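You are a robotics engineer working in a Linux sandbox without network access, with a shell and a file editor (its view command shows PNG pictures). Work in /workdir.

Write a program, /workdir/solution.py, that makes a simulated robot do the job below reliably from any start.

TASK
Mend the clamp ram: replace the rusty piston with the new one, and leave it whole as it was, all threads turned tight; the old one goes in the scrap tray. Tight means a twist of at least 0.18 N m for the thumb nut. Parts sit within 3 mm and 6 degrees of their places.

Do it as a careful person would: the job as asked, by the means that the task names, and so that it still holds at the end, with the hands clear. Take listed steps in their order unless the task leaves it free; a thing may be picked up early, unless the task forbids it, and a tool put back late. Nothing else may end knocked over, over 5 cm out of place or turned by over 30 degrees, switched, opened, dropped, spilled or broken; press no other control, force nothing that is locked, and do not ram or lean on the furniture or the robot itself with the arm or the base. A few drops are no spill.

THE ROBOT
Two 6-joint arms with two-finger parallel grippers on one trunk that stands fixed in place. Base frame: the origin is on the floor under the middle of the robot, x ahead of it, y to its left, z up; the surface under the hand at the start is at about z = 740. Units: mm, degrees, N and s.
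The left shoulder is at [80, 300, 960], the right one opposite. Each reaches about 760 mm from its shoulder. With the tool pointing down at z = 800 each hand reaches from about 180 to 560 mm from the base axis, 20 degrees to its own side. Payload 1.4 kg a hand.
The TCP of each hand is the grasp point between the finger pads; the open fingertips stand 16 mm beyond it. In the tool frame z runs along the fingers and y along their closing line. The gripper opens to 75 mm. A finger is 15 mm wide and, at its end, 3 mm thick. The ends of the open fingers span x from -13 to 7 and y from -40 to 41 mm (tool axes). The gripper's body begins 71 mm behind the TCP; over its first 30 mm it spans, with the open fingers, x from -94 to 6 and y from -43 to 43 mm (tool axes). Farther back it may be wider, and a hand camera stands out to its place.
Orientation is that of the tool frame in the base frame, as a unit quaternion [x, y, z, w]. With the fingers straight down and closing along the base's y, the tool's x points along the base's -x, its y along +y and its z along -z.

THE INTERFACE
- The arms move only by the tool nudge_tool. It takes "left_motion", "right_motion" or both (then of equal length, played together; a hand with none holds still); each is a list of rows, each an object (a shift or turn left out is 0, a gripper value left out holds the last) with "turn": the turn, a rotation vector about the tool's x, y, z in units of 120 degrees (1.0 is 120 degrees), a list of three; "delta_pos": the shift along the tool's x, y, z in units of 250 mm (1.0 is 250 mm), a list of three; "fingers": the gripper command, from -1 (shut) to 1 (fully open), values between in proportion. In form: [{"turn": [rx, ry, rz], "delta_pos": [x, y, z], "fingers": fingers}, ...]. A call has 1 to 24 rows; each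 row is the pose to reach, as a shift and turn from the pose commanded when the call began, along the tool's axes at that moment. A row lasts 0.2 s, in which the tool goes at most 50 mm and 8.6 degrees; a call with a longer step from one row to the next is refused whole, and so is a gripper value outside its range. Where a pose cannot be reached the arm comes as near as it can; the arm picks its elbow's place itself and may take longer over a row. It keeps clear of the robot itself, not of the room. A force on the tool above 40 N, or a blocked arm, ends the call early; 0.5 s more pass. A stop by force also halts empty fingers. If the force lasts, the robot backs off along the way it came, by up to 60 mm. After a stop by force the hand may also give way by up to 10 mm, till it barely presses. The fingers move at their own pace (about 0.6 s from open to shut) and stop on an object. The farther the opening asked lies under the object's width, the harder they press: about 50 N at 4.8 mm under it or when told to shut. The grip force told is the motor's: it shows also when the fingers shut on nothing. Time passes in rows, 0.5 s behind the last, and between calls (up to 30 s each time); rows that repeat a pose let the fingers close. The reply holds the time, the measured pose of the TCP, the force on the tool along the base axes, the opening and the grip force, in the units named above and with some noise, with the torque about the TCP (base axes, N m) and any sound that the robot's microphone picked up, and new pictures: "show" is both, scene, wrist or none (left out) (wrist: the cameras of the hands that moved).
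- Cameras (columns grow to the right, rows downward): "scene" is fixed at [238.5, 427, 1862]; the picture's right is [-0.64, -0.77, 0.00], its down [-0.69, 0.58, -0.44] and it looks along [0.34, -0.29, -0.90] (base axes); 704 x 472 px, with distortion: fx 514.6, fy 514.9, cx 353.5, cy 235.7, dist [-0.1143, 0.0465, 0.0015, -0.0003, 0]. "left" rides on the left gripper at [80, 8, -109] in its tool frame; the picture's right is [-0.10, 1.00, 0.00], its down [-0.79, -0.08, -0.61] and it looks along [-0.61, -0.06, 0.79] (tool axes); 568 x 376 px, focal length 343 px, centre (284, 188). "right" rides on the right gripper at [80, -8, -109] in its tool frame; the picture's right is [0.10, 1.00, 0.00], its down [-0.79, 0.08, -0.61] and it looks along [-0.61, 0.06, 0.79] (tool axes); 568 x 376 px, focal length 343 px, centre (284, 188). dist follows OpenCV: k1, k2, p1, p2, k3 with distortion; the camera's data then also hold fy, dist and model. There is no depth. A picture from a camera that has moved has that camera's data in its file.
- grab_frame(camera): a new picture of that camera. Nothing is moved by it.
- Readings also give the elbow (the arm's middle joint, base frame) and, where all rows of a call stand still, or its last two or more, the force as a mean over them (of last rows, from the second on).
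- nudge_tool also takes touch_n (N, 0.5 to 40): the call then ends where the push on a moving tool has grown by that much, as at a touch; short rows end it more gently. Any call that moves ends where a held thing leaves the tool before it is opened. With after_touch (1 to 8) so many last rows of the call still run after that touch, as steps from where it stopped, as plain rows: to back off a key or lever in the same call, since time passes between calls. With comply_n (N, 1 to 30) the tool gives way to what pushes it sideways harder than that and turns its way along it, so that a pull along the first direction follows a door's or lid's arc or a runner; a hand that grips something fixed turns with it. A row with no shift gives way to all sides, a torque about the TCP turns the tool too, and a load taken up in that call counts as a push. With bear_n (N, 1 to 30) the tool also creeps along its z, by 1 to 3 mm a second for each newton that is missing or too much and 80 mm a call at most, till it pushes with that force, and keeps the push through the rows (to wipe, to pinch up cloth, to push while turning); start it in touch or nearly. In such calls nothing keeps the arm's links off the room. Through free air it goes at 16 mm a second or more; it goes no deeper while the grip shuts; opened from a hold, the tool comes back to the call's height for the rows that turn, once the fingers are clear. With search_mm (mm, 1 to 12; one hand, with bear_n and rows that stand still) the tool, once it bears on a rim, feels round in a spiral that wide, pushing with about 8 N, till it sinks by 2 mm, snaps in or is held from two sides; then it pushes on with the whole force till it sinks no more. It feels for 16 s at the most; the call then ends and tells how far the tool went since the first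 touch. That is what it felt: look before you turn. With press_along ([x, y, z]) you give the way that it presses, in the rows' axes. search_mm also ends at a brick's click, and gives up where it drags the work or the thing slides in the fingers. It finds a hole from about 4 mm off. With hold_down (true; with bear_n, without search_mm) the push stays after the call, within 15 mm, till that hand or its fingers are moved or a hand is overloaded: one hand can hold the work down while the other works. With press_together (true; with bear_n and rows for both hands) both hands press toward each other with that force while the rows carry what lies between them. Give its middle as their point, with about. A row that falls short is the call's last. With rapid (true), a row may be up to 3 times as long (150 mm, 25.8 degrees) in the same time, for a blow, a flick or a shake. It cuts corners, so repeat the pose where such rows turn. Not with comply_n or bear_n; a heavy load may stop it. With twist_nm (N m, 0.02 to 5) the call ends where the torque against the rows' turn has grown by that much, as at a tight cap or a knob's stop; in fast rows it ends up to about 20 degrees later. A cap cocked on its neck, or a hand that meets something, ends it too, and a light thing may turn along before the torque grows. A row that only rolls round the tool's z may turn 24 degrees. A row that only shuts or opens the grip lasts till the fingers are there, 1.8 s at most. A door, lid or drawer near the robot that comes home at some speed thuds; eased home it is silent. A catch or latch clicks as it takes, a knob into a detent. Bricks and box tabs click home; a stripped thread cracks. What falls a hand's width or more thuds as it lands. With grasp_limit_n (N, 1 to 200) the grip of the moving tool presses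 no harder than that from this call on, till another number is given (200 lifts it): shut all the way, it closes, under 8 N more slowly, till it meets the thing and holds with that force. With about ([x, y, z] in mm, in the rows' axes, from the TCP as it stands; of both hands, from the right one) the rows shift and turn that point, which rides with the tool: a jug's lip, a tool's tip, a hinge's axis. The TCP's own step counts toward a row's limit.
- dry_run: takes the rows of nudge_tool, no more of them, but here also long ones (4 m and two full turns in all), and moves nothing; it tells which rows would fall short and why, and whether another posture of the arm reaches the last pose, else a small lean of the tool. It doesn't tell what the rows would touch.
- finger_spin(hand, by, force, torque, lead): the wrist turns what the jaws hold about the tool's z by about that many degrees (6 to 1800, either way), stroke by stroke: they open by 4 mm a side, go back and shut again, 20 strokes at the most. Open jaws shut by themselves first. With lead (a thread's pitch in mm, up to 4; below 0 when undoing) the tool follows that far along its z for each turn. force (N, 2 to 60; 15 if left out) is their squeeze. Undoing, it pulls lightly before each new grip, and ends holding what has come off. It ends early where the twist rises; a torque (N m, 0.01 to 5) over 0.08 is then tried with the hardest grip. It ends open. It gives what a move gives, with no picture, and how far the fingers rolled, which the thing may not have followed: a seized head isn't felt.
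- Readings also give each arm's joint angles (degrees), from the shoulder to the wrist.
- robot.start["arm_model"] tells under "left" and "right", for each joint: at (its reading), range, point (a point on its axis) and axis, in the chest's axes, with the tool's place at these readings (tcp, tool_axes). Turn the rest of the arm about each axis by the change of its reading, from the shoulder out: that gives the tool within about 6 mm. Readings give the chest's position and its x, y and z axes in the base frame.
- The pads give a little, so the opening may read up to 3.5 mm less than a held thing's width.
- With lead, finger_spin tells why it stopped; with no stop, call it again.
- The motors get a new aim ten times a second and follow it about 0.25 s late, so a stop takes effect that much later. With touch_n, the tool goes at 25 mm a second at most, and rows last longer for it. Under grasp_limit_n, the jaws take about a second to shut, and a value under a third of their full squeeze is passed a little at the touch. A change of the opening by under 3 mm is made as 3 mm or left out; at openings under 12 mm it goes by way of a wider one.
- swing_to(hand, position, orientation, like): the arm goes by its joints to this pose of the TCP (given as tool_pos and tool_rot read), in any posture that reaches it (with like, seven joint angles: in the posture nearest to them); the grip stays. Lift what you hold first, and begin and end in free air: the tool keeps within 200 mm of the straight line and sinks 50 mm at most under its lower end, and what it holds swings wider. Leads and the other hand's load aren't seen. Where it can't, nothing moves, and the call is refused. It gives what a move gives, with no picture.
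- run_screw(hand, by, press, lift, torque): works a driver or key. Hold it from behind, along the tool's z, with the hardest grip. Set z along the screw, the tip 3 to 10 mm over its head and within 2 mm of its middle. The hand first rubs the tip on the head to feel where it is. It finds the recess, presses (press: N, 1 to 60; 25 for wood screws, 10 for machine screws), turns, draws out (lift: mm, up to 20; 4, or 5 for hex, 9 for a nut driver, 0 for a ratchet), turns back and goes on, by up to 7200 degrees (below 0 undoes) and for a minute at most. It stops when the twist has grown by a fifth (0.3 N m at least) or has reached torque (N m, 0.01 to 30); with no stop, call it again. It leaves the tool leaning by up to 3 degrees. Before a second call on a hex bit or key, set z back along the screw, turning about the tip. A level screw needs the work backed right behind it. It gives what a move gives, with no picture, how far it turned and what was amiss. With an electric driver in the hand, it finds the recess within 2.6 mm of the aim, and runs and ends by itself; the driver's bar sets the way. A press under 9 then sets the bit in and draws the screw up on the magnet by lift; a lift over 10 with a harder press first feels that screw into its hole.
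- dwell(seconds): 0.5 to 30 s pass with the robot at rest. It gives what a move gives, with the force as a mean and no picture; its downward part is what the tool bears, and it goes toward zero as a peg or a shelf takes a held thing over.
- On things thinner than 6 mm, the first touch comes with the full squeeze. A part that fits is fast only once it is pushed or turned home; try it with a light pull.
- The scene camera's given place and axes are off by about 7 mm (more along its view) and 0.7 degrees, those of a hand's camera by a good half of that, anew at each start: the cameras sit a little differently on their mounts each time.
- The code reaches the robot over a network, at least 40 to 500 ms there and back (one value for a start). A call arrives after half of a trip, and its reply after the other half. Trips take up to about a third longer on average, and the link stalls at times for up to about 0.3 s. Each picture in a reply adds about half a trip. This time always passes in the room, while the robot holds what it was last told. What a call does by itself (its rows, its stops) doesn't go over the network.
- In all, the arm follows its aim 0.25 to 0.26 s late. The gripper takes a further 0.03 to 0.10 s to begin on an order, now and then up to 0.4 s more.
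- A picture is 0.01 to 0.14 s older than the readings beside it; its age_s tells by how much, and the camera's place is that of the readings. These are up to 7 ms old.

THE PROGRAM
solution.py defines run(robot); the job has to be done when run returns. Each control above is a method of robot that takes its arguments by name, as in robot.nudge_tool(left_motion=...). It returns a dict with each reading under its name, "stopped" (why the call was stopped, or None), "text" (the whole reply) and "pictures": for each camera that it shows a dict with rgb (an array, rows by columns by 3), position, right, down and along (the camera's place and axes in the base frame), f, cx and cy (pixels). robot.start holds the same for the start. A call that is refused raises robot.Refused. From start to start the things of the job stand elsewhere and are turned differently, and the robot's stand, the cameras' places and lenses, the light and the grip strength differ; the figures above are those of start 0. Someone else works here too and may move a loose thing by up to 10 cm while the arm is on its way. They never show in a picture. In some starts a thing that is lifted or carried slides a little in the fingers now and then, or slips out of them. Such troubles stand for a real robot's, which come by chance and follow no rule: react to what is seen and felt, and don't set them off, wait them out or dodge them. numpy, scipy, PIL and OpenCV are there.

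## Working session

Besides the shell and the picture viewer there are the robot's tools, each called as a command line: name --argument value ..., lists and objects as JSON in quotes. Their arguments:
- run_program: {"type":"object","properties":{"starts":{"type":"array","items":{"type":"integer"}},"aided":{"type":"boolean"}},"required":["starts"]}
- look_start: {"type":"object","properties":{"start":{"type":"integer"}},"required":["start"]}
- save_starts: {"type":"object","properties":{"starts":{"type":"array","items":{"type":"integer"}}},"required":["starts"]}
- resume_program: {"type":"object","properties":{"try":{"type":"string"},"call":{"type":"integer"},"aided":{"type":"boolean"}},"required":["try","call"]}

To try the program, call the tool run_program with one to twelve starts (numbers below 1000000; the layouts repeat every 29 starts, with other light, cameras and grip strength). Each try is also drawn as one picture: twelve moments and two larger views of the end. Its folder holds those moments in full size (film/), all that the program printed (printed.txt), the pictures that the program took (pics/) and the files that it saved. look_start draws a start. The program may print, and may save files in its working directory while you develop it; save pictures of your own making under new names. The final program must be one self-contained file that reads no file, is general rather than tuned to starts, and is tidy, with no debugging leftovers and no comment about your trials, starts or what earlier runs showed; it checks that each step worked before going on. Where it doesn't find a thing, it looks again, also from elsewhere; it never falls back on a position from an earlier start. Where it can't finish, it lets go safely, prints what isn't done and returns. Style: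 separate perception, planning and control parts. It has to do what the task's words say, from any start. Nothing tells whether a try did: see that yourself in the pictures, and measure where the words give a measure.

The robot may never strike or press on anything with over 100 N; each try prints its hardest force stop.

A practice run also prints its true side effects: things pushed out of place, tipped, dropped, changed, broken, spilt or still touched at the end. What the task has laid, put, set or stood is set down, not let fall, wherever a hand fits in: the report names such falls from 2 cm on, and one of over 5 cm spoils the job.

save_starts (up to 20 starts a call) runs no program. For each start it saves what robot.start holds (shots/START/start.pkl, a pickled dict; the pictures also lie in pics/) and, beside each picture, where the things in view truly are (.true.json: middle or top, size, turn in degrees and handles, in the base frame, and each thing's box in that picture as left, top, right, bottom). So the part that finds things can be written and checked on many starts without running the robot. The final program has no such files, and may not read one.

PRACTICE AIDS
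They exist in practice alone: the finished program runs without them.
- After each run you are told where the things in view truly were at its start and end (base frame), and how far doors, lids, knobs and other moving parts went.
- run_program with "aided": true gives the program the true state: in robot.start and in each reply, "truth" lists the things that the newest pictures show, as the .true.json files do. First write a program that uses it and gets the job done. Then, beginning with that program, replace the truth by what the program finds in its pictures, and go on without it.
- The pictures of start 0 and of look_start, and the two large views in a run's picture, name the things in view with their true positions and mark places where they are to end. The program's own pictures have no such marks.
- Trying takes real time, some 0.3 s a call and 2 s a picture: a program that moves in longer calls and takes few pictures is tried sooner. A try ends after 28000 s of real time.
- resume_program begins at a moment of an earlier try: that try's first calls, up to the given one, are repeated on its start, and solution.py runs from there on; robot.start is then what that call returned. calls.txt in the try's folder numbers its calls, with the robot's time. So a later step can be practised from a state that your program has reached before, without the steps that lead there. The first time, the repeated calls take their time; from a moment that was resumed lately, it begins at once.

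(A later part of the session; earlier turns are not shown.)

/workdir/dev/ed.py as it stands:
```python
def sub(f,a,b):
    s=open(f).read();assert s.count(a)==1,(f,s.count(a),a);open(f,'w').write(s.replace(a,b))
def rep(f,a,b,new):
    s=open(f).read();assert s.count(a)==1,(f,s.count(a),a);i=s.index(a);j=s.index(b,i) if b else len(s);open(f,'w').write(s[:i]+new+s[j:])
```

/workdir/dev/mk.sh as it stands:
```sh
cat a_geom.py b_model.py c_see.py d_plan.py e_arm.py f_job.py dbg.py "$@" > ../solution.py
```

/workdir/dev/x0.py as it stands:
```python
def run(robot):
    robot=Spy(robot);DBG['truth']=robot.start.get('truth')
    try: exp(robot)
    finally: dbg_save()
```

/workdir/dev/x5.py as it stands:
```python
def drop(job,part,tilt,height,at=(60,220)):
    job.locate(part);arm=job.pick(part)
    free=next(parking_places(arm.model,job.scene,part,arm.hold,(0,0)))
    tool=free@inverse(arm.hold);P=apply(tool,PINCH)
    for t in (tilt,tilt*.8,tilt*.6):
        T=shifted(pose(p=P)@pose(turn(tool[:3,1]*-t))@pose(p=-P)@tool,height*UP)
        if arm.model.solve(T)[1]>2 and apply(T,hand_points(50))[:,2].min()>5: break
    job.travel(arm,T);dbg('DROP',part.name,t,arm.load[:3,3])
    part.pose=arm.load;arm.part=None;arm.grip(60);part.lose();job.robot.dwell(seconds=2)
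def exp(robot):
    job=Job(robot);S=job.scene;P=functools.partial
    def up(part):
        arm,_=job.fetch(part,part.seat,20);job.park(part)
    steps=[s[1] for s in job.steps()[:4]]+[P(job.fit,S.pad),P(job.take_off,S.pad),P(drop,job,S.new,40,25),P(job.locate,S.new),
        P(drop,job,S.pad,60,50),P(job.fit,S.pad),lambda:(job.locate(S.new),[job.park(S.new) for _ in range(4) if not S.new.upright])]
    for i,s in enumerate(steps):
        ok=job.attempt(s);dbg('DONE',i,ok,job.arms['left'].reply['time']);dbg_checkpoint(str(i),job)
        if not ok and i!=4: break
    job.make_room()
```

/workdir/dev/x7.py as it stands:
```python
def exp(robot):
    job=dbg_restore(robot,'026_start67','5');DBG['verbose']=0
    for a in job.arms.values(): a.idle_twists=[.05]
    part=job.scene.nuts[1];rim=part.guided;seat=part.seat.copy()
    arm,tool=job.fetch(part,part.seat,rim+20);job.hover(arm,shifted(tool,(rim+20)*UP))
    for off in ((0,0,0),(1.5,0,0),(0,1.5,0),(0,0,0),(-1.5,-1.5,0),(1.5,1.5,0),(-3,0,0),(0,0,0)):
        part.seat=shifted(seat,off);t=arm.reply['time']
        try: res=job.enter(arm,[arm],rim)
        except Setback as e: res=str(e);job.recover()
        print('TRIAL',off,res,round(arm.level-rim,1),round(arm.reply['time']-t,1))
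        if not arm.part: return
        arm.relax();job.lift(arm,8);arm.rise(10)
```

```bash
cd /workdir/dev; grep -a TRIAL ../runs/028_start67/printed.txt; PYTHONPATH=. python3 /tmp/e.py && sh mk.sh x0.py x7.py && grep -c "drift = 0.7" ../solution.py
```

```text
TRIAL (0, 0, 0) True -10.0 7.8
TRIAL (1.5, 0, 0) True -8.5 15.5
TRIAL (0, 1.5, 0) True -9.1 6.1
TRIAL (0, 0, 0) True -5.4 14.7
TRIAL (-1.5, -1.5, 0) True -9.0 8.2
TRIAL (1.5, 1.5, 0) True -7.3 38.6
TRIAL (-3, 0, 0) True -11.2 4.6
TRIAL (0, 0, 0) True -5.1 10.3
1
```

resume_program --try "026_start67" --call 364 --aided true

```text
start 67: the program ran to its end; ended at 885 s after 147 calls; force stops 0; side effects: ram nut2 is still touched; picture: runs/029_start67/film.png
truly, at the start (base frame, mm): new piston middle [634.0, 366.0, 816.0], turned -108.0 degrees; ram head middle [485.0, 160.0, 852.0], turned -90.0 degrees; rubber pad middle [485.0, 160.0, 908.0], turned -90.0 degrees; thumb nut middle [485.0, 205.0, 871.0], turned -90.0 degrees; thumb nut middle [485.0, 115.0, 871.0], turned -90.0 degrees; ram scrap top [535.0, -140.0, 756.0], turned -90.0 degrees; ram barrel middle [485.0, 160.0, 815.0], turned -90.0 degrees; scrap tray middle [535.0, -140.0, 767.0], turned -90.0 degrees; ram kit board middle [555.0, 160.0, 752.0], turned -90.0 degrees
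truly, at the end (base frame, mm): new piston middle [486.0, 160.0, 846.0], turned -123.0 degrees; ram head middle [486.0, 159.0, 852.0], turned -90.0 degrees; rubber pad middle [476.0, 310.0, 764.0], turned -75.0 degrees; thumb nut middle [485.0, 205.0, 872.0], turned -145.0 degrees; thumb nut middle [483.0, 116.0, 903.0], turned -152.0 degrees; rusty piston middle [540.0, -136.0, 820.0], turned -120.0 degrees; ram scrap top [535.0, -140.0, 756.0], turned -90.0 degrees; ram barrel middle [485.0, 160.0, 815.0], turned -90.0 degrees; ram kit board middle [555.0, 160.0, 752.0], turned -90.0 degrees; scrap tray middle [535.0, -140.0, 767.0], turned -90.0 degrees
  -0.6   0.36 -0.49  0.13  0.02]
      settle [ 0.43 -0.36 -0.68  0.02 -0.09 -0.01]
[494]   fit ram 0.71 119 [0.16 0.22 0.37 0.1  0.12 0.21]
   sight left [ 0.11 -0.17 -0.1   0.01  0.02  0.11]
[494]   fit right thumb nut 0.98 54 [0.39 0.12 0.52 0.54 0.49 1.37]
   hold change True [ 0.   -0.03 -0.   -0.   -0.03  0.  ]
      true right thumb nut [ -2. -44. 147.] -152.0 0 mine [ -3.2 -44.5 145.4] -165.37 0.05
      settle [ 0.17 -0.47 -3.54 -0.04 -0.    0.  ]
         sag [-0.04 -0.27  0.15 -0.3   0.08  0.01]
      settle [-0.67  0.06 -2.45  0.03  0.17  0.01]
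         sag [-0.   -0.02 -0.14  0.13  0.09 -0.01]
      settle [-1.32  0.53 -0.95  0.11  0.3   0.01]
         sag [-0.03 -0.12 -0.06  0.01  0.06 -0.02]
      settle [ 0.15 -0.48  1.21 -0.17 -0.16 -0.01]
   lower [ 1.46 -0.46 -9.12  0.27 -0.01] lag [ 1.49 -0.74  2.07]
TRIAL (-3, 0, 0) True -9.1 6.6
   lift lag [-0.4   0.29 -3.27  0.22  0.45 -0.  ] drift [-0.87  0.29 10.53  0.21  0.43 -0.01]
   lift lag [-0.48  0.72 -2.36  0.18  0.38  0.08] drift [-0.49 -0.07 15.42  0.01  0.04 -0.01]
         sag [-0.01 -0.35 -0.04 -0.06  0.06 -0.03]
         sag [-0.03 -0.41 -0.05 -0.03  0.05  0.  ]
[503]   fit ram 0.72 125 [0.16 0.21 0.35 0.11 0.12 0.19]
   sight left [ 0.23 -0.08 -0.26 -0.04  0.01 -0.01]
[503]   fit right thumb nut 0.99 59 [0.36 0.12 0.5  0.54 0.48 1.38]
   hold change True [-0.01  0.02  0.01  0.03  0.02 -0.  ]
      true right thumb nut [ -1. -45. 152.] -152.0 0 mine [ -1.8 -45.2 151.3] -165.4 0.1
      settle [ 1.78  0.22 -6.47 -0.09  0.05  0.  ]
         sag [ 0.01 -0.51  0.92 -0.52  0.06 -0.09]
      settle [-1.02  1.74 -3.22 -0.05  0.09 -0.07]
         sag [ 0.02 -0.55  0.44 -0.11  0.11 -0.14]
      settle [ 0.09  0.66  2.52 -0.23 -0.51 -0.12]
[506]   fit ram 0.67 106 [0.15 0.22 0.34 0.12 0.12 0.2 ]
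   sight left [-0.12  0.08 -0.26  0.05 -0.08  0.02]
[506]   fit right thumb nut 0.98 53 [0.39 0.13 0.52 0.54 0.49 1.4 ]
   hold change True [ 0.02 -0.04 -0.01 -0.08 -0.05  0.  ]
      true right thumb nut [  1. -45. 143.] -152.0 0 mine [  0.3 -45.2 142.1] -165.26 0.42
      settle [-0.2   0.14 -0.26 -0.19 -0.37  0.  ]
   lower [ -0.88  -0.22 -10.53  -0.44  -0.28] lag [-0.79 -0.15  0.65]
TRIAL (0, 0, 0) True -10.5 4.5
   lift lag [-0.61  0.31 -2.91  0.21  0.41 -0.06] drift [-0.93  0.73 10.9   0.25  0.51  0.01]
   lift lag [-1.92  0.99 -2.71  0.26  0.59 -0.04] drift [-1.47  0.82 15.2   0.1   0.27  0.01]
         sag [ 0.02 -0.61  0.12 -0.16  0.12 -0.11]
         sag [ 0.01 -0.52 -0.19 -0.13  0.11 -0.11]
```

```bash
cd /workdir/dev; grep -a "TRIAL\|lower\|wiggle" ../runs/029_start67/printed.txt | cut -c1-100
```

```text
   lower [-0.7  -0.72 -9.34 -0.35 -0.  ] lag [-0.63 -0.73  1.66]
TRIAL (0, 0, 0) True -9.3 3.8
   lower [ -2.16  -0.35 -10.15  -0.6    0.1 ] lag [-1.93 -0.45  1.3 ]
TRIAL (1.5, 0, 0) True -10.1 4.4
   lower [ 0.22 -0.42 -1.42  0.48 -0.17] lag [ 0.32 -0.22  9.76]
   lower [ 0.24 -0.39 -1.37 -0.06 -0.32] lag [ 0.22 -0.41  5.86]
   wiggle 1.3 [ 1.12 -1.39 -0.96 -0.4  -0.08]
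   wiggle 2.3 [ 0.15  1.41 -0.99  0.26 -0.09]
   wiggle 3.3 [-0.41  0.2  -1.42  0.08  0.2 ]
   lower [ 1.57 -0.12 -1.61  1.32 -0.64] lag [ 0.85 -0.58  9.08]
   lower [ 1.13  0.05 -1.68 -0.06 -0.84] lag [0.95 0.07 5.31]
   wiggle 1.3 [-1.58 -2.21 -9.05 -0.2   0.77]
TRIAL (0, 1.5, 0) True -9.1 32.7
   lower [-0.42 -0.04 -9.57 -0.34 -0.07] lag [-0.36 -0.21  1.52]
TRIAL (0, 0, 0) True -9.6 4.6
   lower [  0.27   0.94 -11.18  -0.1    0.74] lag [0.39 0.78 0.09]
TRIAL (-1.5, -1.5, 0) True -11.2 5.2
   lower [ 0.93  0.11 -1.45  0.66 -0.8 ] lag [ 0.17 -1.11  9.74]
   lower [ 0.44 -0.11  0.09 -0.35 -0.4 ] lag [ 0.15 -0.67  7.18]
   wiggle 1.3 [ 0.05 -1.03 -1.29  0.17 -0.25]
   wiggle 2.3 [-1.52  0.19 -1.5   0.16  0.57]
   wiggle 3.3 [ 0.72  0.02 -1.23 -0.03 -0.3 ]
   lower [ 1.79 -0.96 -1.65  1.09 -0.71] lag [ 1.4  -0.78  9.17]
   lower [ 1.32 -0.68 -1.84 -0.2  -0.7 ] lag [ 1.26 -0.52  5.28]
   wiggle 1.3 [ 0.55 -1.97 -1.25 -0.08 -0.02]
   wiggle 2.3 [ 0.63  0.15 -1.42  0.13 -0.15]
   wiggle 3.3 [-1.12  0.88 -1.33 -0.06  0.09]
   lower [ 0.61 -2.22 -5.98  0.7  -0.54] lag [ 0.3  -2.    4.81]
TRIAL (1.5, 1.5, 0) True -6.0 47.8
   lower [ 1.46 -0.46 -9.12  0.27 -0.01] lag [ 1.49 -0.74  2.07]
TRIAL (-3, 0, 0) True -9.1 6.6
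   lower [ -0.88  -0.22 -10.53  -0.44  -0.28] lag [-0.79 -0.15  0.65]
TRIAL (0, 0, 0) True -10.5 4.5
```

```bash
cd /workdir/dev; cat mk_m.sh; cat mock.py; nproc
```

```text
# mk_m.sh "lay seed slips moves" ... : run mocks two at a time
printf '%s\n' "$@" | xargs -P2 -I{} sh -c 'f=/tmp/m/$(echo {} | tr " " _).txt; timeout 900 python3 mock.py {} > $f 2>&1; (grep -a "^Setback\|^@@ slip\|^@@ moved\|Error" $f | uniq -c | cut -c4-110 | head -${N:-12}; grep -a RESULT $f) > $f.s; cat $f.s'
# mock.py layout seed slips moves [only-part] : offline stand-in for the robot
import os
os.environ['OMP_NUM_THREADS']=os.environ['OPENBLAS_NUM_THREADS']='1'
import sys,pickle,json,glob,time,traceback
src=''.join(open(f).read() for f in 'a_geom.py b_model.py c_see.py d_plan.py e_arm.py f_job.py dbg.py'.split())
open('/tmp/mocksrc.py','w').write(src) if not os.path.exists('/tmp/mocksrc.py') or open('/tmp/mocksrc.py').read()!=src else 0
exec(compile(src,'/tmp/mocksrc.py','exec'))
cv2.setNumThreads(1)
COL=dict(blue=(75,105,160),steel=(185,185,192),brass=(200,160,60),dark=(45,43,42),hole=(25,25,25),red=(215,50,45),rust=(140,75,45),yellow=(235,190,60),grey=(135,135,138),table=(215,185,140))
class Mock:
    class Refused(Exception): pass
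    def __init__(s,lay,seed,slips,moves,only):
        s.rng=rng=np.random.default_rng(seed*100+lay);s.start=st=pickle.load(open(f'../shots/{lay}/start.pkl','rb'))
        T={t['name']:np.array(t.get('centre',t.get('top'))) for f in glob.glob(f'../shots/{lay}/pics/*.true.json') for t in json.load(open(f))['things']}
        s.c=c=T['ram barrel']*[1,1,0]+752*UP;s.W=pose(p=-c);H=('left','right')
        s.kin={h:Kinematics(st,h) for h in H}
        for k in s.kin.values(): k.low,k.high=k.stops
        s.off={h:rng.normal(0,[1,1,1,1.7,1.7,1.7]) for h in H};s.cmd={h:s.kin[h].rest.copy() for h in H};s.q=dict(s.cmd);s.free=dict(s.cmd);s.drag={h:Arm.DRAG*rng.uniform(.85,1.15,6) for h in H};s.sagq={h:np.array([0,.4,0,.4,.3,0]) for h in H}
        s.w={h:75. for h in H};s.held={h:None for h in H};s.tz={h:0 for h in H};s.t=0
        s.S=S=Scene();S.tray.pose=pose(turn([0,0,90]),(50,-300,0));S.new.pose=pose(p=(T.get('new piston',c+[100,200,0])-c)*[1,1,0])
        for p in S.parts: p.thread=0. if p in S.nuts else None;p.ax=p.seat[:2,3] if p.seated else None
        s.slips,s.moves,s.only=slips,moves,only;s.notes={}
    def note(s,*a):
        print('@@',*a);s.notes.setdefault(' '.join(map(str,a[:3])),DBG['calls'])
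    def tool(s,h,q=None): return s.W@s.kin[h].forward((s.q[h] if q is None else q)+s.off[h])
    def reply(s,stopped=None,**k):
        r=dict(stopped=stopped,text='',time=round(s.t,1),**k)
        for h in s.q:
            T=s.kin[h].forward(s.q[h]);r.update({h+'_tool_pos':T[:3,3],h+'_tool_rot':Rotation.from_matrix(T[:3,:3]).as_quat(),h+'_joint angles':np.insert(s.q[h],2,0),h+'_grip_width':s.w[h],h+'_grip_force':40 if s.held[h] or s.w[h]<1 else 0,h+'_contact_force':np.zeros(3),h+'_torque':np.array([0,0,s.tz[h]])})
        r['truth']=[dict(name='ram barrel',centre=s.c+63*UP,yaw=0,tilt=0)]+[dict(name=p.name.replace('left ','').replace('right ',''),centre=apply(p.pose,[0,0,p.height/2])+s.c,yaw=round(heading_of(p.pose)),tilt=round(tilt_of(p.pose))) for p in s.S.parts]
        return r
    def land(s,p,xy,tilts,spread):
        for i in range(500):
            g=shifted(p.resting(s.rng.choice(tilts),s.rng.uniform(0,360)),np.r_[xy+s.rng.normal(0,spread+i/5,2),0]);o=apply(g,p.outline)
            if clearance(o+[0,0,0],s.S.bodies(but=p))>-0.01 and clearance(o+3*UP,s.S.bodies(but=p))>2.9 and (np.abs(o[:,:2]-BOARD.centre[:2])<BOARD.half[:2]).all(): break
        p.pose=g;p.seated=False;p.ax=None
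    def let_go(s,h,slip=False):
        p=s.held[h][0];s.held[h]=None;s.tz[h]=0
        if p.ax is not None:
            p.pose=pose(turn([0,0,0 if p is s.S.head else heading_of(p.pose)]),np.r_[p.ax,p.seat[2,3]+(max(p.thread,0) if p.thread is not None else 0)]);p.seated=True;return
        low=apply(p.pose,p.outline)[:,2].min()
        if low>6 and not slip: s.note('FALL',p.name,'',round(low))
        if low>25 or tilt_of(p.pose)>17: s.land(p,p.pose[:2,3],p.tilts if low>25 else p.tilts[1:2] or (0,),10+low/5)
        else: p.pose=pose(turn([0,0,heading_of(p.pose)]),p.pose[:3,3]*[1,1,0]+UP*4*(length(p.pose[:2,3]-s.S.tray.pose[:2,3])<45))
        if slip: print('@@ slip',p.name,round(low),'->',p.pose[:3,3],round(tilt_of(p.pose)))
    def place(s,h,cmd):
        s.cmd[h]=cmd;cmd=cmd+(s.sagq[h] if s.held[h] and s.held[h][0].sag else 0);q=s.free[h]=np.clip(s.free[h],cmd-s.drag[h],cmd+s.drag[h]);T=s.tool(h,q);shift=np.zeros(3)
        if s.held[h]:
            p,hold=s.held[h];L=T@hold;lev=L[2,3]-p.seat[2,3];sup=4*(length(L[:2,3]-s.S.tray.pose[:2,3])<45)+L[2,3]-apply(L,p.outline)[:,2].min()
            if p.ax is None and lev<p.guided:
                for ax in ([n.seat[:2,3] for n in s.S.nuts] if p in s.S.nuts else [p.seat[:2,3]]):
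                    d=length(L[:2,3]-ax)
                    if d<2.2 and p.pose[2,3]-p.seat[2,3]>p.guided-0.5: p.ax=ax
                    elif d<p.radius: sup=p.seat[2,3]+p.guided
            if p.ax is not None:
                sup=p.seat[2,3]
                if p is s.S.head and abs(wrap(heading_of(L),180))>2.5 and p.pose[2,3]>sup+30.5: sup+=31
                if p.thread is not None:
                    p.thread=min(6,p.thread+wrap(heading_of(L)-heading_of(p.pose))/360*(p.pose[2,3]<sup+7));sup+=max(p.thread,0);s.tz[h]=max(0,-p.thread*360*0.015)
                    if p.thread<5.9: shift[2]=sup-L[2,3]
                shift[:2]=p.ax-L[:2,3]
                if lev+shift[2]>p.guided+0.5: p.ax=None;shift[:2]=0
            shift[2]=max(shift[2],sup-L[2,3]) if shift[2]>=0 else shift[2]
            if length(shift)>0.01: q=s.kin[h].solve(inverse(s.W)@shifted(T,shift),q,s.off[h])[0]
        s.q[h]=s.free[h]=q;T=s.tool(h);mine=s.held[h] and s.held[h][0]
        if mine: mine.pose=T@s.held[h][1]
        pts=apply(T,hand_points(round(s.w[h])))
        if pts[:,2].min()<175:
            if pts[:,2].min()<-1: s.note('HIT',h,'board',round(pts[:,2].min(),1))
            for nm,b in [('barrel',(BARREL,np.eye(4)))]+[(p.name,p.body) for p in s.S.parts if p is not mine]:
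                d=clearance(pts+[0,0,1000],[]) and min(so.distance(apply(inverse(b[1]),pts)).min() for so in b[0]) if cdist([b[1][:2,3]],pts[:,:2]).min()<110 else 9
                if d<-1: s.note('HIT',h,nm,round(d,1))
        if mine and mine.ax is None and mine.pose[2,3]<300:
            o=apply(mine.pose,mine.outline);d=clearance(o,s.S.bodies(but=mine))
            if d<-2.5: s.note('LOADHIT',h,mine.name,round(d,1))
        o='left' if h=='right' else 'right'
        if length(s.tool(o)[:3,3]-T[:3,3])<450:
            d=cdist(pts[::3],apply(s.tool(o),hand_points(75))[::3]).min()
            if d<25: s.note('HANDS','','',round(d))
    def fingers(s,h,w):
        if s.held[h]:
            if w>s.w[h]+2: s.let_go(h);s.w[h]=w
            return
        if w<s.w[h]:
            T=s.tool(h);ys=np.arange(-s.w[h]/2,s.w[h]/2,0.25);best=None
            for p in s.S.parts[:-1]:
                for dx,dz in((0,0),(0,4),(0,7),(3,0),(-4,0),(0,-4)):
                    pts=apply(inverse(p.pose)@T,PINCH+[dx,0,dz]+np.outer(ys,[0,1,0]));ins=ys[np.min([so.distance(pts) for so in p.solids],0)<0]
                    if len(ins) and (best is None or np.ptp(ins)>best[0]): best=np.ptp(ins),p,(ins[0]+ins[-1])/2
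            if best and best[0]>w:
                _,p,y=best;hold=inverse(T)@p.pose;hold[1,3]-=y;s.held[h]=p,hold;s.w[h]=best[0]-0.4;p.seated=False
                if abs(y)>3: s.note('OFFGRIP',h,p.name,round(y,1))
                s.slipat=s.rng.integers(1,7) if s.slips and (not s.only or s.only in p.name) and s.rng.random()<(0.2 if not s.only else 0.6) else -1
                return
        s.w[h]=w
    def nudge_tool(s,left_motion=None,right_motion=None,rapid=False,grasp_limit_n=None):
        h='left' if left_motion else 'right';rows=left_motion or right_motion;k=s.kin[h];T0=last=k.forward(s.cmd[h]);assert len(rows)<=24
        goals=[T0@pose(turn(np.array(r['turn'])*120),np.array(r['delta_pos'])*250) for r in rows]
        for g in goals:
            d=difference(g,last);last=g
            if length(d[:3])>50*(1+2*rapid) or length(d[3:])>8.6*(1+2*rapid): s.note('REFUSED',h,'',d);raise s.Refused('step too long')
        s.t+=0.9+0.2*len(rows)
        if s.moves and len(rows)>8 and not any(s.held.values()) and not rapid and s.tool(h)[2,3]>140 and s.rng.random()<0.04:
            p=s.rng.choice([p for p in s.S.parts if not p.seated and p.upright and length(p.pose[:2,3]-s.S.tray.pose[:2,3])>60] or [None])
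            if p: s.land(p,p.pose[:2,3],(0,),45);s.moves-=1;print('@@ moved',p.name,p.pose[:3,3])
        slip=-1
        if s.held[h] and not rapid and len(rows)>4 and not (s.held[h][0].ax is not None and s.held[h][0].thread is not None):
            s.slipat-=1
            if s.slipat==0: slip=s.rng.integers(len(rows));s.slips-=1
        for i,(r,g) in enumerate(zip(rows,goals)):
            if 'fingers' in r and i==1: s.fingers(h,(r['fingers']+1)*37.5)
            q,e=k.solve(g,s.cmd[h])
            if e>0.5: s.note('SHORT',h,'',round(e,1))
            s.place(h,q)
            if i==slip: s.let_go(h,True);s.w[h]=0;return s.reply('the held thing left the tool')
        return s.reply()
    def swing_to(s,hand,position,orientation,like):
        s.place(hand,np.array(like)[JOINTS]);return s.reply()
    def grab_frame(s,camera):
        if camera=='scene': return dict(pictures=s.start['pictures'])
        h=camera;C=s.kin[h].forward(s.q[h])@MOUNT[h];V=inverse(s.tool(h)@MOUNT[h]);f=343.
        d=dict(position=C[:3,3],right=C[:3,0],down=C[:3,1],along=C[:3,2],f=f,cx=284,cy=188,rgb=np.zeros((376,568,3),np.uint8));pic=Picture(d)
        u,v=np.meshgrid(np.arange(568.),np.arange(376.));R=pic.rays(np.c_[u.ravel(),v.ravel()]).reshape(376,568,3)
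        im=np.zeros((376,568,3),np.float32)+COL['table'];Z=np.full((376,568),np.inf);o='left' if h=='right' else 'right'
        for solids,T in [([BOARD],np.eye(4))]+s.S.bodies()+finger_bodies(s.tool(o),s.w[o]):
            T=V@T;org=inverse(T)[:3,3]
            for so in solids:
                cs=apply(T,so.centre+so.half*np.array(list(itertools.product((-1,1),repeat=3))))
                if cs[:,2].max()<5: continue
                px=pic.pixels(cs);a,b=(np.clip(px.min(0)-1,0,600).astype(int),np.clip(px.max(0)+2,0,600).astype(int)) if cs[:,2].min()>5 else((0,0),(568,376))
                sl=np.s_[a[1]:b[1],a[0]:b[0]];r=R[sl]
                if not r.size: continue
                lr=r.reshape(-1,3)@T[:3,:3];z,fc=so.entry(org,lr);z=z.reshape(r.shape[:2]);m=z<Z[sl];Z[sl][m]=z[m]
                im[sl][m]=np.array(COL[so.colour])*(np.array([.62,.62 if so.is_round else .8,1])[fc.reshape(z.shape)[m]])[:,None]
        pic.hide_hand(MOUNT[h],s.w[h]);im[cv2.erode(pic.hidden,np.ones((7,7)))>0]=COL['dark']
        d['rgb']=np.uint8(np.clip(cv2.GaussianBlur(im,(0,0),.6)+s.rng.normal(0,1.5,im.shape),0,255));s.t+=0.5
        if os.environ.get('PICS'): cv2.imwrite(f"/tmp/mp/{DBG['calls']+1}.png",d['rgb'][::-1,::-1,::-1])
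        return dict(pictures={h:d})
def find_mount(picture,mount,opening): return mount,Fit(None,1,1.,None)
def dbg_checkpoint(*a): pass
def dbg_fit(name,p,fit,targets): dbg(f"[{DBG['calls']}]   fit",name,fit.share,fit.found) if name=='ram' else 0
def dbg_picture(*a): pass
if __name__=='__main__':
    lay,seed,slips,moves=map(int,sys.argv[1:5]);M=Mock(lay,seed,slips,moves,sys.argv[5] if len(sys.argv)>5 else '');t=time.time();R=Spy(M)
    try: Job(R).do()
    except Exception: traceback.print_exc(file=sys.stdout);M.note('CRASH','','')
    S=M.S;ok=all(p.seated and abs(p.level)<1 for p in (S.pad,S.head,S.new,*S.nuts)) and all(n.thread<-.03 for n in S.nuts) and length(S.old.pose[:2,3]-S.tray.pose[:2,3])<60
    print('RESULT',sys.argv[1:],M.c[:2],'OK' if ok else 'FAIL','sim',round(M.t),'cpu',round(time.time()-t),M.notes)
2
```

```bash
cd /workdir/dev; mkdir -p v27; cp [a-f]_*.py v27/; sh mk_m.sh "13 1 0 0" "12 3 1 1 new" "24 2 0 1" "7 4 1 1 rusty" "9 5 2 1" "1 6 2 1" > /tmp/mm.txt 2>&1; cat /tmp/mm.txt
```

```text
   1 @@ moved left thumb nut [114.12 193.54   0.  ]
   1 Setback: the new piston slipped out of the fingers
   1 Setback: the left thumb nut is not where it was
RESULT ['12', '3', '1', '1', 'new'] [385. 110.] OK sim 906 cpu 93 {}
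RESULT ['13', '1', '0', '0'] [435.  10.] OK sim 934 cpu 96 {}
   1 @@ moved new piston [127.27  77.56   0.  ]
RESULT ['24', '2', '0', '1'] [385.  10.] OK sim 942 cpu 100 {}
   1 @@ moved rubber pad [  25.45 -182.05    0.  ]
   1 Setback: the rubber pad is not where it was
RESULT ['7', '4', '1', '1', 'rusty'] [435.  10.] OK sim 944 cpu 102 {}
   1 @@ slip ram head 19 -> [-33.74 349.73   0.  ] 0
   1 Setback: the ram head slipped out of the fingers
RESULT ['9', '5', '2', '1'] [485. 160.] OK sim 961 cpu 109 {}
   1 Setback: the rubber pad slipped out of the fingers
   1 @@ slip right thumb nut 0 -> [ 89.6  250.43   0.  ] 0
   1 Setback: the right thumb nut slipped out of the fingers
RESULT ['1', '6', '2', '1'] [335. 110.] OK sim 958 cpu 105 {'HIT left rubber pad': 39, 'HIT left right thumb nut': 144}
```

```bash
cd /workdir/dev; sh mk.sh x0.py x5.py
```

```text
(no output)
```

run_program --starts '[41,45]' --aided true

```text
start 41: the program ran to its end; ended at 578 s after 255 calls; force stops 0; side effects: none; picture: runs/030_start41/film.png
truly, at the start (base frame, mm): new piston middle [537.0, 231.0, 816.0], turned 134.0 degrees; ram head middle [385.0, 110.0, 852.0], turned -90.0 degrees; rubber pad middle [385.0, 110.0, 908.0], turned -90.0 degrees; thumb nut middle [385.0, 155.0, 871.0], turned -90.0 degrees; thumb nut middle [385.0, 65.0, 871.0], turned -90.0 degrees; ram scrap top [435.0, -190.0, 756.0], turned -90.0 degrees; scrap tray middle [435.0, -190.0, 767.0], turned -90.0 degrees; ram barrel middle [385.0, 110.0, 815.0], turned -90.0 degrees; ram kit board middle [455.0, 110.0, 752.0], turned -90.0 degrees; ram leaflet middle [746.0, 418.0, 873.0], turned -93.0 degrees
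truly, at the end (base frame, mm): new piston middle [444.0, 261.0, 765.0], turned 70.0 degrees; ram head middle [385.0, 110.0, 852.0], turned -90.0 degrees; rubber pad middle [385.0, 110.0, 908.0], turned -16.0 degrees; thumb nut middle [385.0, 155.0, 871.0], turned -90.0 degrees; thumb nut middle [385.0, 65.0, 871.0], turned -90.0 degrees; ram scrap top [435.0, -190.0, 756.0], turned -90.0 degrees; scrap tray middle [435.0, -190.0, 767.0], turned -90.0 degrees; ram barrel middle [385.0, 110.0, 815.0], turned -90.0 degrees; ram kit board middle [455.0, 110.0, 752.0], turned -90.0 degrees
]   fit new piston 0.5 103 [1.01 0.35 1.39 0.7  0.6  0.26]
[247]   fit new piston 0.48 93 [0.94 0.32 1.4  0.7  0.61 0.23]
[247]   fit new piston 0.36 81 [1.13 0.34 1.53 0.7  0.65 0.28]
[247]   fit new piston 0.42 85 [1.07 0.3  1.5  0.7  0.61 0.26]
[247]   fit new piston 0.62 121 [0.93 0.27 1.33 0.7  0.58 0.23]
[247]   fit new piston 0.4 78 [1.03 0.3  1.51 0.7  0.64 0.25]
[247]   fit new piston 0.36 73 [1.31 0.43 1.79 0.7  0.65 0.31]
      true new piston [ 54. 148.  13.] 73.0 97 mine [ 58.3 153.5  20.4] 177.86 80.0
[248] 565.7 l nudge 14  33.4 p [ 38.5 153.2  67.6] F [ 0.7 -0.5  2.4] Tz -0.07 w 32.9 0.1  
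         sag [-0.06 -0.03 -0.04  0.1  -0.03 -0.  ]
[249]   fit ram 0.67 65 [0.85 0.65 0.76 0.22 0.19 0.33]
   sight left [ 0.78 -2.6  -1.33  0.07 -0.2   0.11]
[249]   fit new piston 0.64 132 [1.41 0.2  0.77 0.7  0.28 0.16]
[249]   fit new piston 0.43 88 [1.36 0.26 0.87 0.7  0.27 0.17]
[249]   fit new piston 0.65 136 [1.33 0.19 0.79 0.7  0.26 0.16]
[249]   fit new piston 0.45 90 [2.15 0.19 1.28 0.7  0.39 0.16]
[249]   fit new piston 0.6 127 [1.35 0.16 0.59 0.7  0.32 0.14]
[249]   fit new piston 0.38 74 [1.43 0.16 0.71 0.69 0.34 0.18]
[249]   fit new piston 0.45 91 [1.47 0.19 0.74 0.69 0.32 0.18]
[249]   fit new piston 0.53 114 [1.39 0.17 0.68 0.7  0.28 0.16]
[249]   fit new piston 0.32 64 [1.88 0.22 0.92 0.7  0.43 0.25]
      true new piston [ 54. 148.  13.] 73.0 97 mine [ 66.4 151.7  17.7] 177.04 80.0
      settle [ 5.96 -0.46 -0.02 -0.06  0.19 -0.81]
[250] 568.7 l nudge 1   p [ 42.8 154.1  64.8] F [-3.9 -1.4  0.4] Tz 0.02 w 32.9 0.0  
         sag [ 0.03 -0.22 -0.1   0.12 -0.04 -0.03]
      settle [ 1.64 -0.59  2.76 -0.3  -0.09 -0.78]
[251] 570.9 l nudge 7   p [ 44.5 152.4  27. ] F [-0.9 -0.5  1.8] Tz 0.04 w 32.9 0.1  
         sag [-0.02 -0.02 -0.17  0.19 -0.06 -0.05]
[252]   fit new piston 0.76 77 [0.95 0.15 0.19 0.7  0.16 0.14]
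      true new piston [ 54. 148.  13.] 73.0 97 mine [ 62.4 150.4  23.1] 174.45 80.0
      settle [-4.3   0.51  3.99 -0.43  0.36 -2.32]
[253] 572.3 l nudge 1   p [ 39.1 152.3  29.7] F [-0.9 -2.  -1.6] Tz 0.08 w 32.9 0.1  
         sag [ 0.02 -0.12 -0.16  0.03  0.12 -0.06]
      settle [ 1.17  0.41  1.56  0.03 -0.96 -0.2 ]
[254] 573.8 l nudge 2  0 p [ 45.9 151.2  37.6] F [-0.7 -0.2  1.6] Tz -0.0 w 0.0 44.1  
Setback: the fingers missed the new piston
DONE 10 False 573.8
CHECKPOINT 10 call 254
[255] 577.6 l nudge 15   p [-70.1 267.8 259. ] F [-2.3 -1.4 -4. ] Tz -0.01 w 0.0 44.0  
         sag [-0.05  0.19 -0.43  0.08  0.12  0.01]

start 45: the program ran to its end; ended at 415 s after 215 calls; force stops 0; side effects: none; picture: runs/030_start45/film.png
truly, at the start (base frame, mm): new piston middle [466.0, 274.0, 816.0], turned -130.0 degrees; ram head middle [485.0, 110.0, 852.0], turned -90.0 degrees; rubber pad middle [485.0, 110.0, 908.0], turned -90.0 degrees; thumb nut middle [485.0, 155.0, 871.0], turned -90.0 degrees; thumb nut middle [485.0, 65.0, 871.0], turned -90.0 degrees; rusty piston middle [485.0, 110.0, 846.0], turned -90.0 degrees; scrap tray middle [535.0, -190.0, 767.0], turned -90.0 degrees; ram barrel middle [485.0, 110.0, 815.0], turned -90.0 degrees; ram kit board middle [555.0, 110.0, 752.0], turned -90.0 degrees
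truly, at the end (base frame, mm): new piston middle [485.0, 258.0, 816.0], turned -45.0 degrees; ram head middle [485.0, 110.0, 852.0], turned -90.0 degrees; rubber pad middle [485.0, 110.0, 908.0], turned -172.0 degrees; thumb nut middle [485.0, 155.0, 871.0], turned -90.0 degrees; thumb nut middle [485.0, 65.0, 871.0], turned -90.0 degrees; rusty piston middle [485.0, 110.0, 846.0], turned -90.0 degrees; ram scrap top [535.0, -190.0, 756.0], turned -90.0 degrees; ram barrel middle [485.0, 110.0, 815.0], turned -90.0 degrees; scrap tray middle [535.0, -190.0, 767.0], turned -90.0 degrees; ram kit board middle [555.0, 110.0, 752.0], turned -90.0 degrees
5] Tz -0.0 w 33.0 0.1  
         sag [-0.13  0.1   0.02 -0.06 -0.05 -0.05]
      settle [-1.21  0.09  0.08 -0.04 -0.36 -0.02]
[203] 389.6 l nudge 2  0 p [-65.8 161.2  19.6] F [-1.1 -0.3  1.9] Tz 0.04 w 11.0 54.2  
[204] 391.6 l nudge 7   p [-75.6 161.9  39.2] F [ 0.1 -0.9 -5.4] Tz 0.03 w 11.0 53.7  
   lift lag [-10.36   0.84  -8.22   0.04   2.68   0.1 ] drift [-10.67   0.84  14.81   0.05   2.7    0.06]
         sag [-0.08 -0.54 -0.14 -1.65 -0.01 -0.06]
[205]   fit ram 0.69 280 [1.17 0.5  0.55 0.13 0.22 0.21]
   sight left [ 1.6  -1.64 -1.01  0.19  0.34 -0.35]
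[205]   fit new piston 0.95 82 [0.47 0.12 0.72 0.67 0.29 0.4 ]
   hold change True [ 0.81 -0.31  0.04 -0.14 -0.52  0.01]
      true new piston [-55. 155.  29.] -99.0 95 mine [-55.5 155.4  30.1] -104.75 94.68
PARK [-10. 150.   0.] 0.0
[206] 397.8 l nudge 24   p [-49.6 138.9 242.4] F [-5.2 -2.4 -2.3] Tz -0.03 w 11.0 53.7  
[207] 401.1 l nudge 14   p [ -8.5 159.7 111.6] F [1.7 0.1 0.3] Tz -0.02 w 11.0 54.7  
         sag [-0.25  0.23 -0.88  1.31 -1.41 -0.26]
[208]   fit ram 0.64 177 [0.51 0.76 0.42 0.27 0.17 0.18]
   sight left [-1.91 -2.35 -2.24  0.46 -0.61 -0.13]
[208]   fit new piston 0.99 88 [0.35 0.1  0.54 0.69 0.2  0.41]
   hold change True [-0.13  0.01 -0.04  0.01  0.03 -0.01]
      true new piston [ -9. 150.  86.] -46.0 4 mine [ -8.6 152.   88.6] -0.65 3.55
   ground None
      settle [-4.44 -4.56 -6.68 -2.26  2.74  0.  ]
[209] 402.4 l nudge 1   p [-12.1 157.9 101.1] F [-1.7  0.3 -1.2] Tz -0.08 w 11.0 53.6  
         sag [-0.31  0.22 -1.42  1.84 -1.52 -0.24]
      settle [ 2.59  0.51  3.29 -0.5   0.   -0.23]
[210] 404.8 l nudge 9   p [ -5.2 160.8  86.8] F [-4.7 -3.3  2.4] Tz -0.01 w 11.0 53.8  
   lower [ 3.98 -2.58  1.57 -1.38  0.36] lag [ 4.78  1.52 11.16]
[211] 405.8 l nudge 2   p [ -0.8 160.8  88.9] F [ 3.7  2.2 -2.5] Tz -0.08 w 11.0 54.1  
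[212] 407.0 l nudge 2  33.4 p [ -0.5 160.3  91.8] F [-1.  -1.1 -0. ] Tz -0.06 w 33.0 0.1  
[213] 409.8 l nudge 11   p [ -2.3 159.4 171.2] F [ 0.5 -0.3 -2.2] Tz 0.02 w 33.0 0.0  
         sag [-0.24 -0.38 -0.34  0.43 -0.36 -0.15]
[214]   fit ram 0.76 328 [0.3  0.38 0.35 0.09 0.09 0.11]
   sight left [-0.51 -1.64 -0.11  0.51 -0.24  0.06]
[214]   fit new piston 0.8 170 [0.16 0.5  1.39 0.19 0.1  9.97]
      true new piston [  0. 148.  64.] -45.0 0 mine [ -0.7 150.3  66.5] 0.42 0.0
DONE 10 True 409.8
CHECKPOINT 10 call 214
[215] 415.4 l nudge 21   p [-155.3  252.3  260. ] F [3.6 2.6 3.4] Tz -0.01 w 33.0 0.0  
         sag [-0.17  0.15 -0.24  0.13  0.15 -0.15]
```

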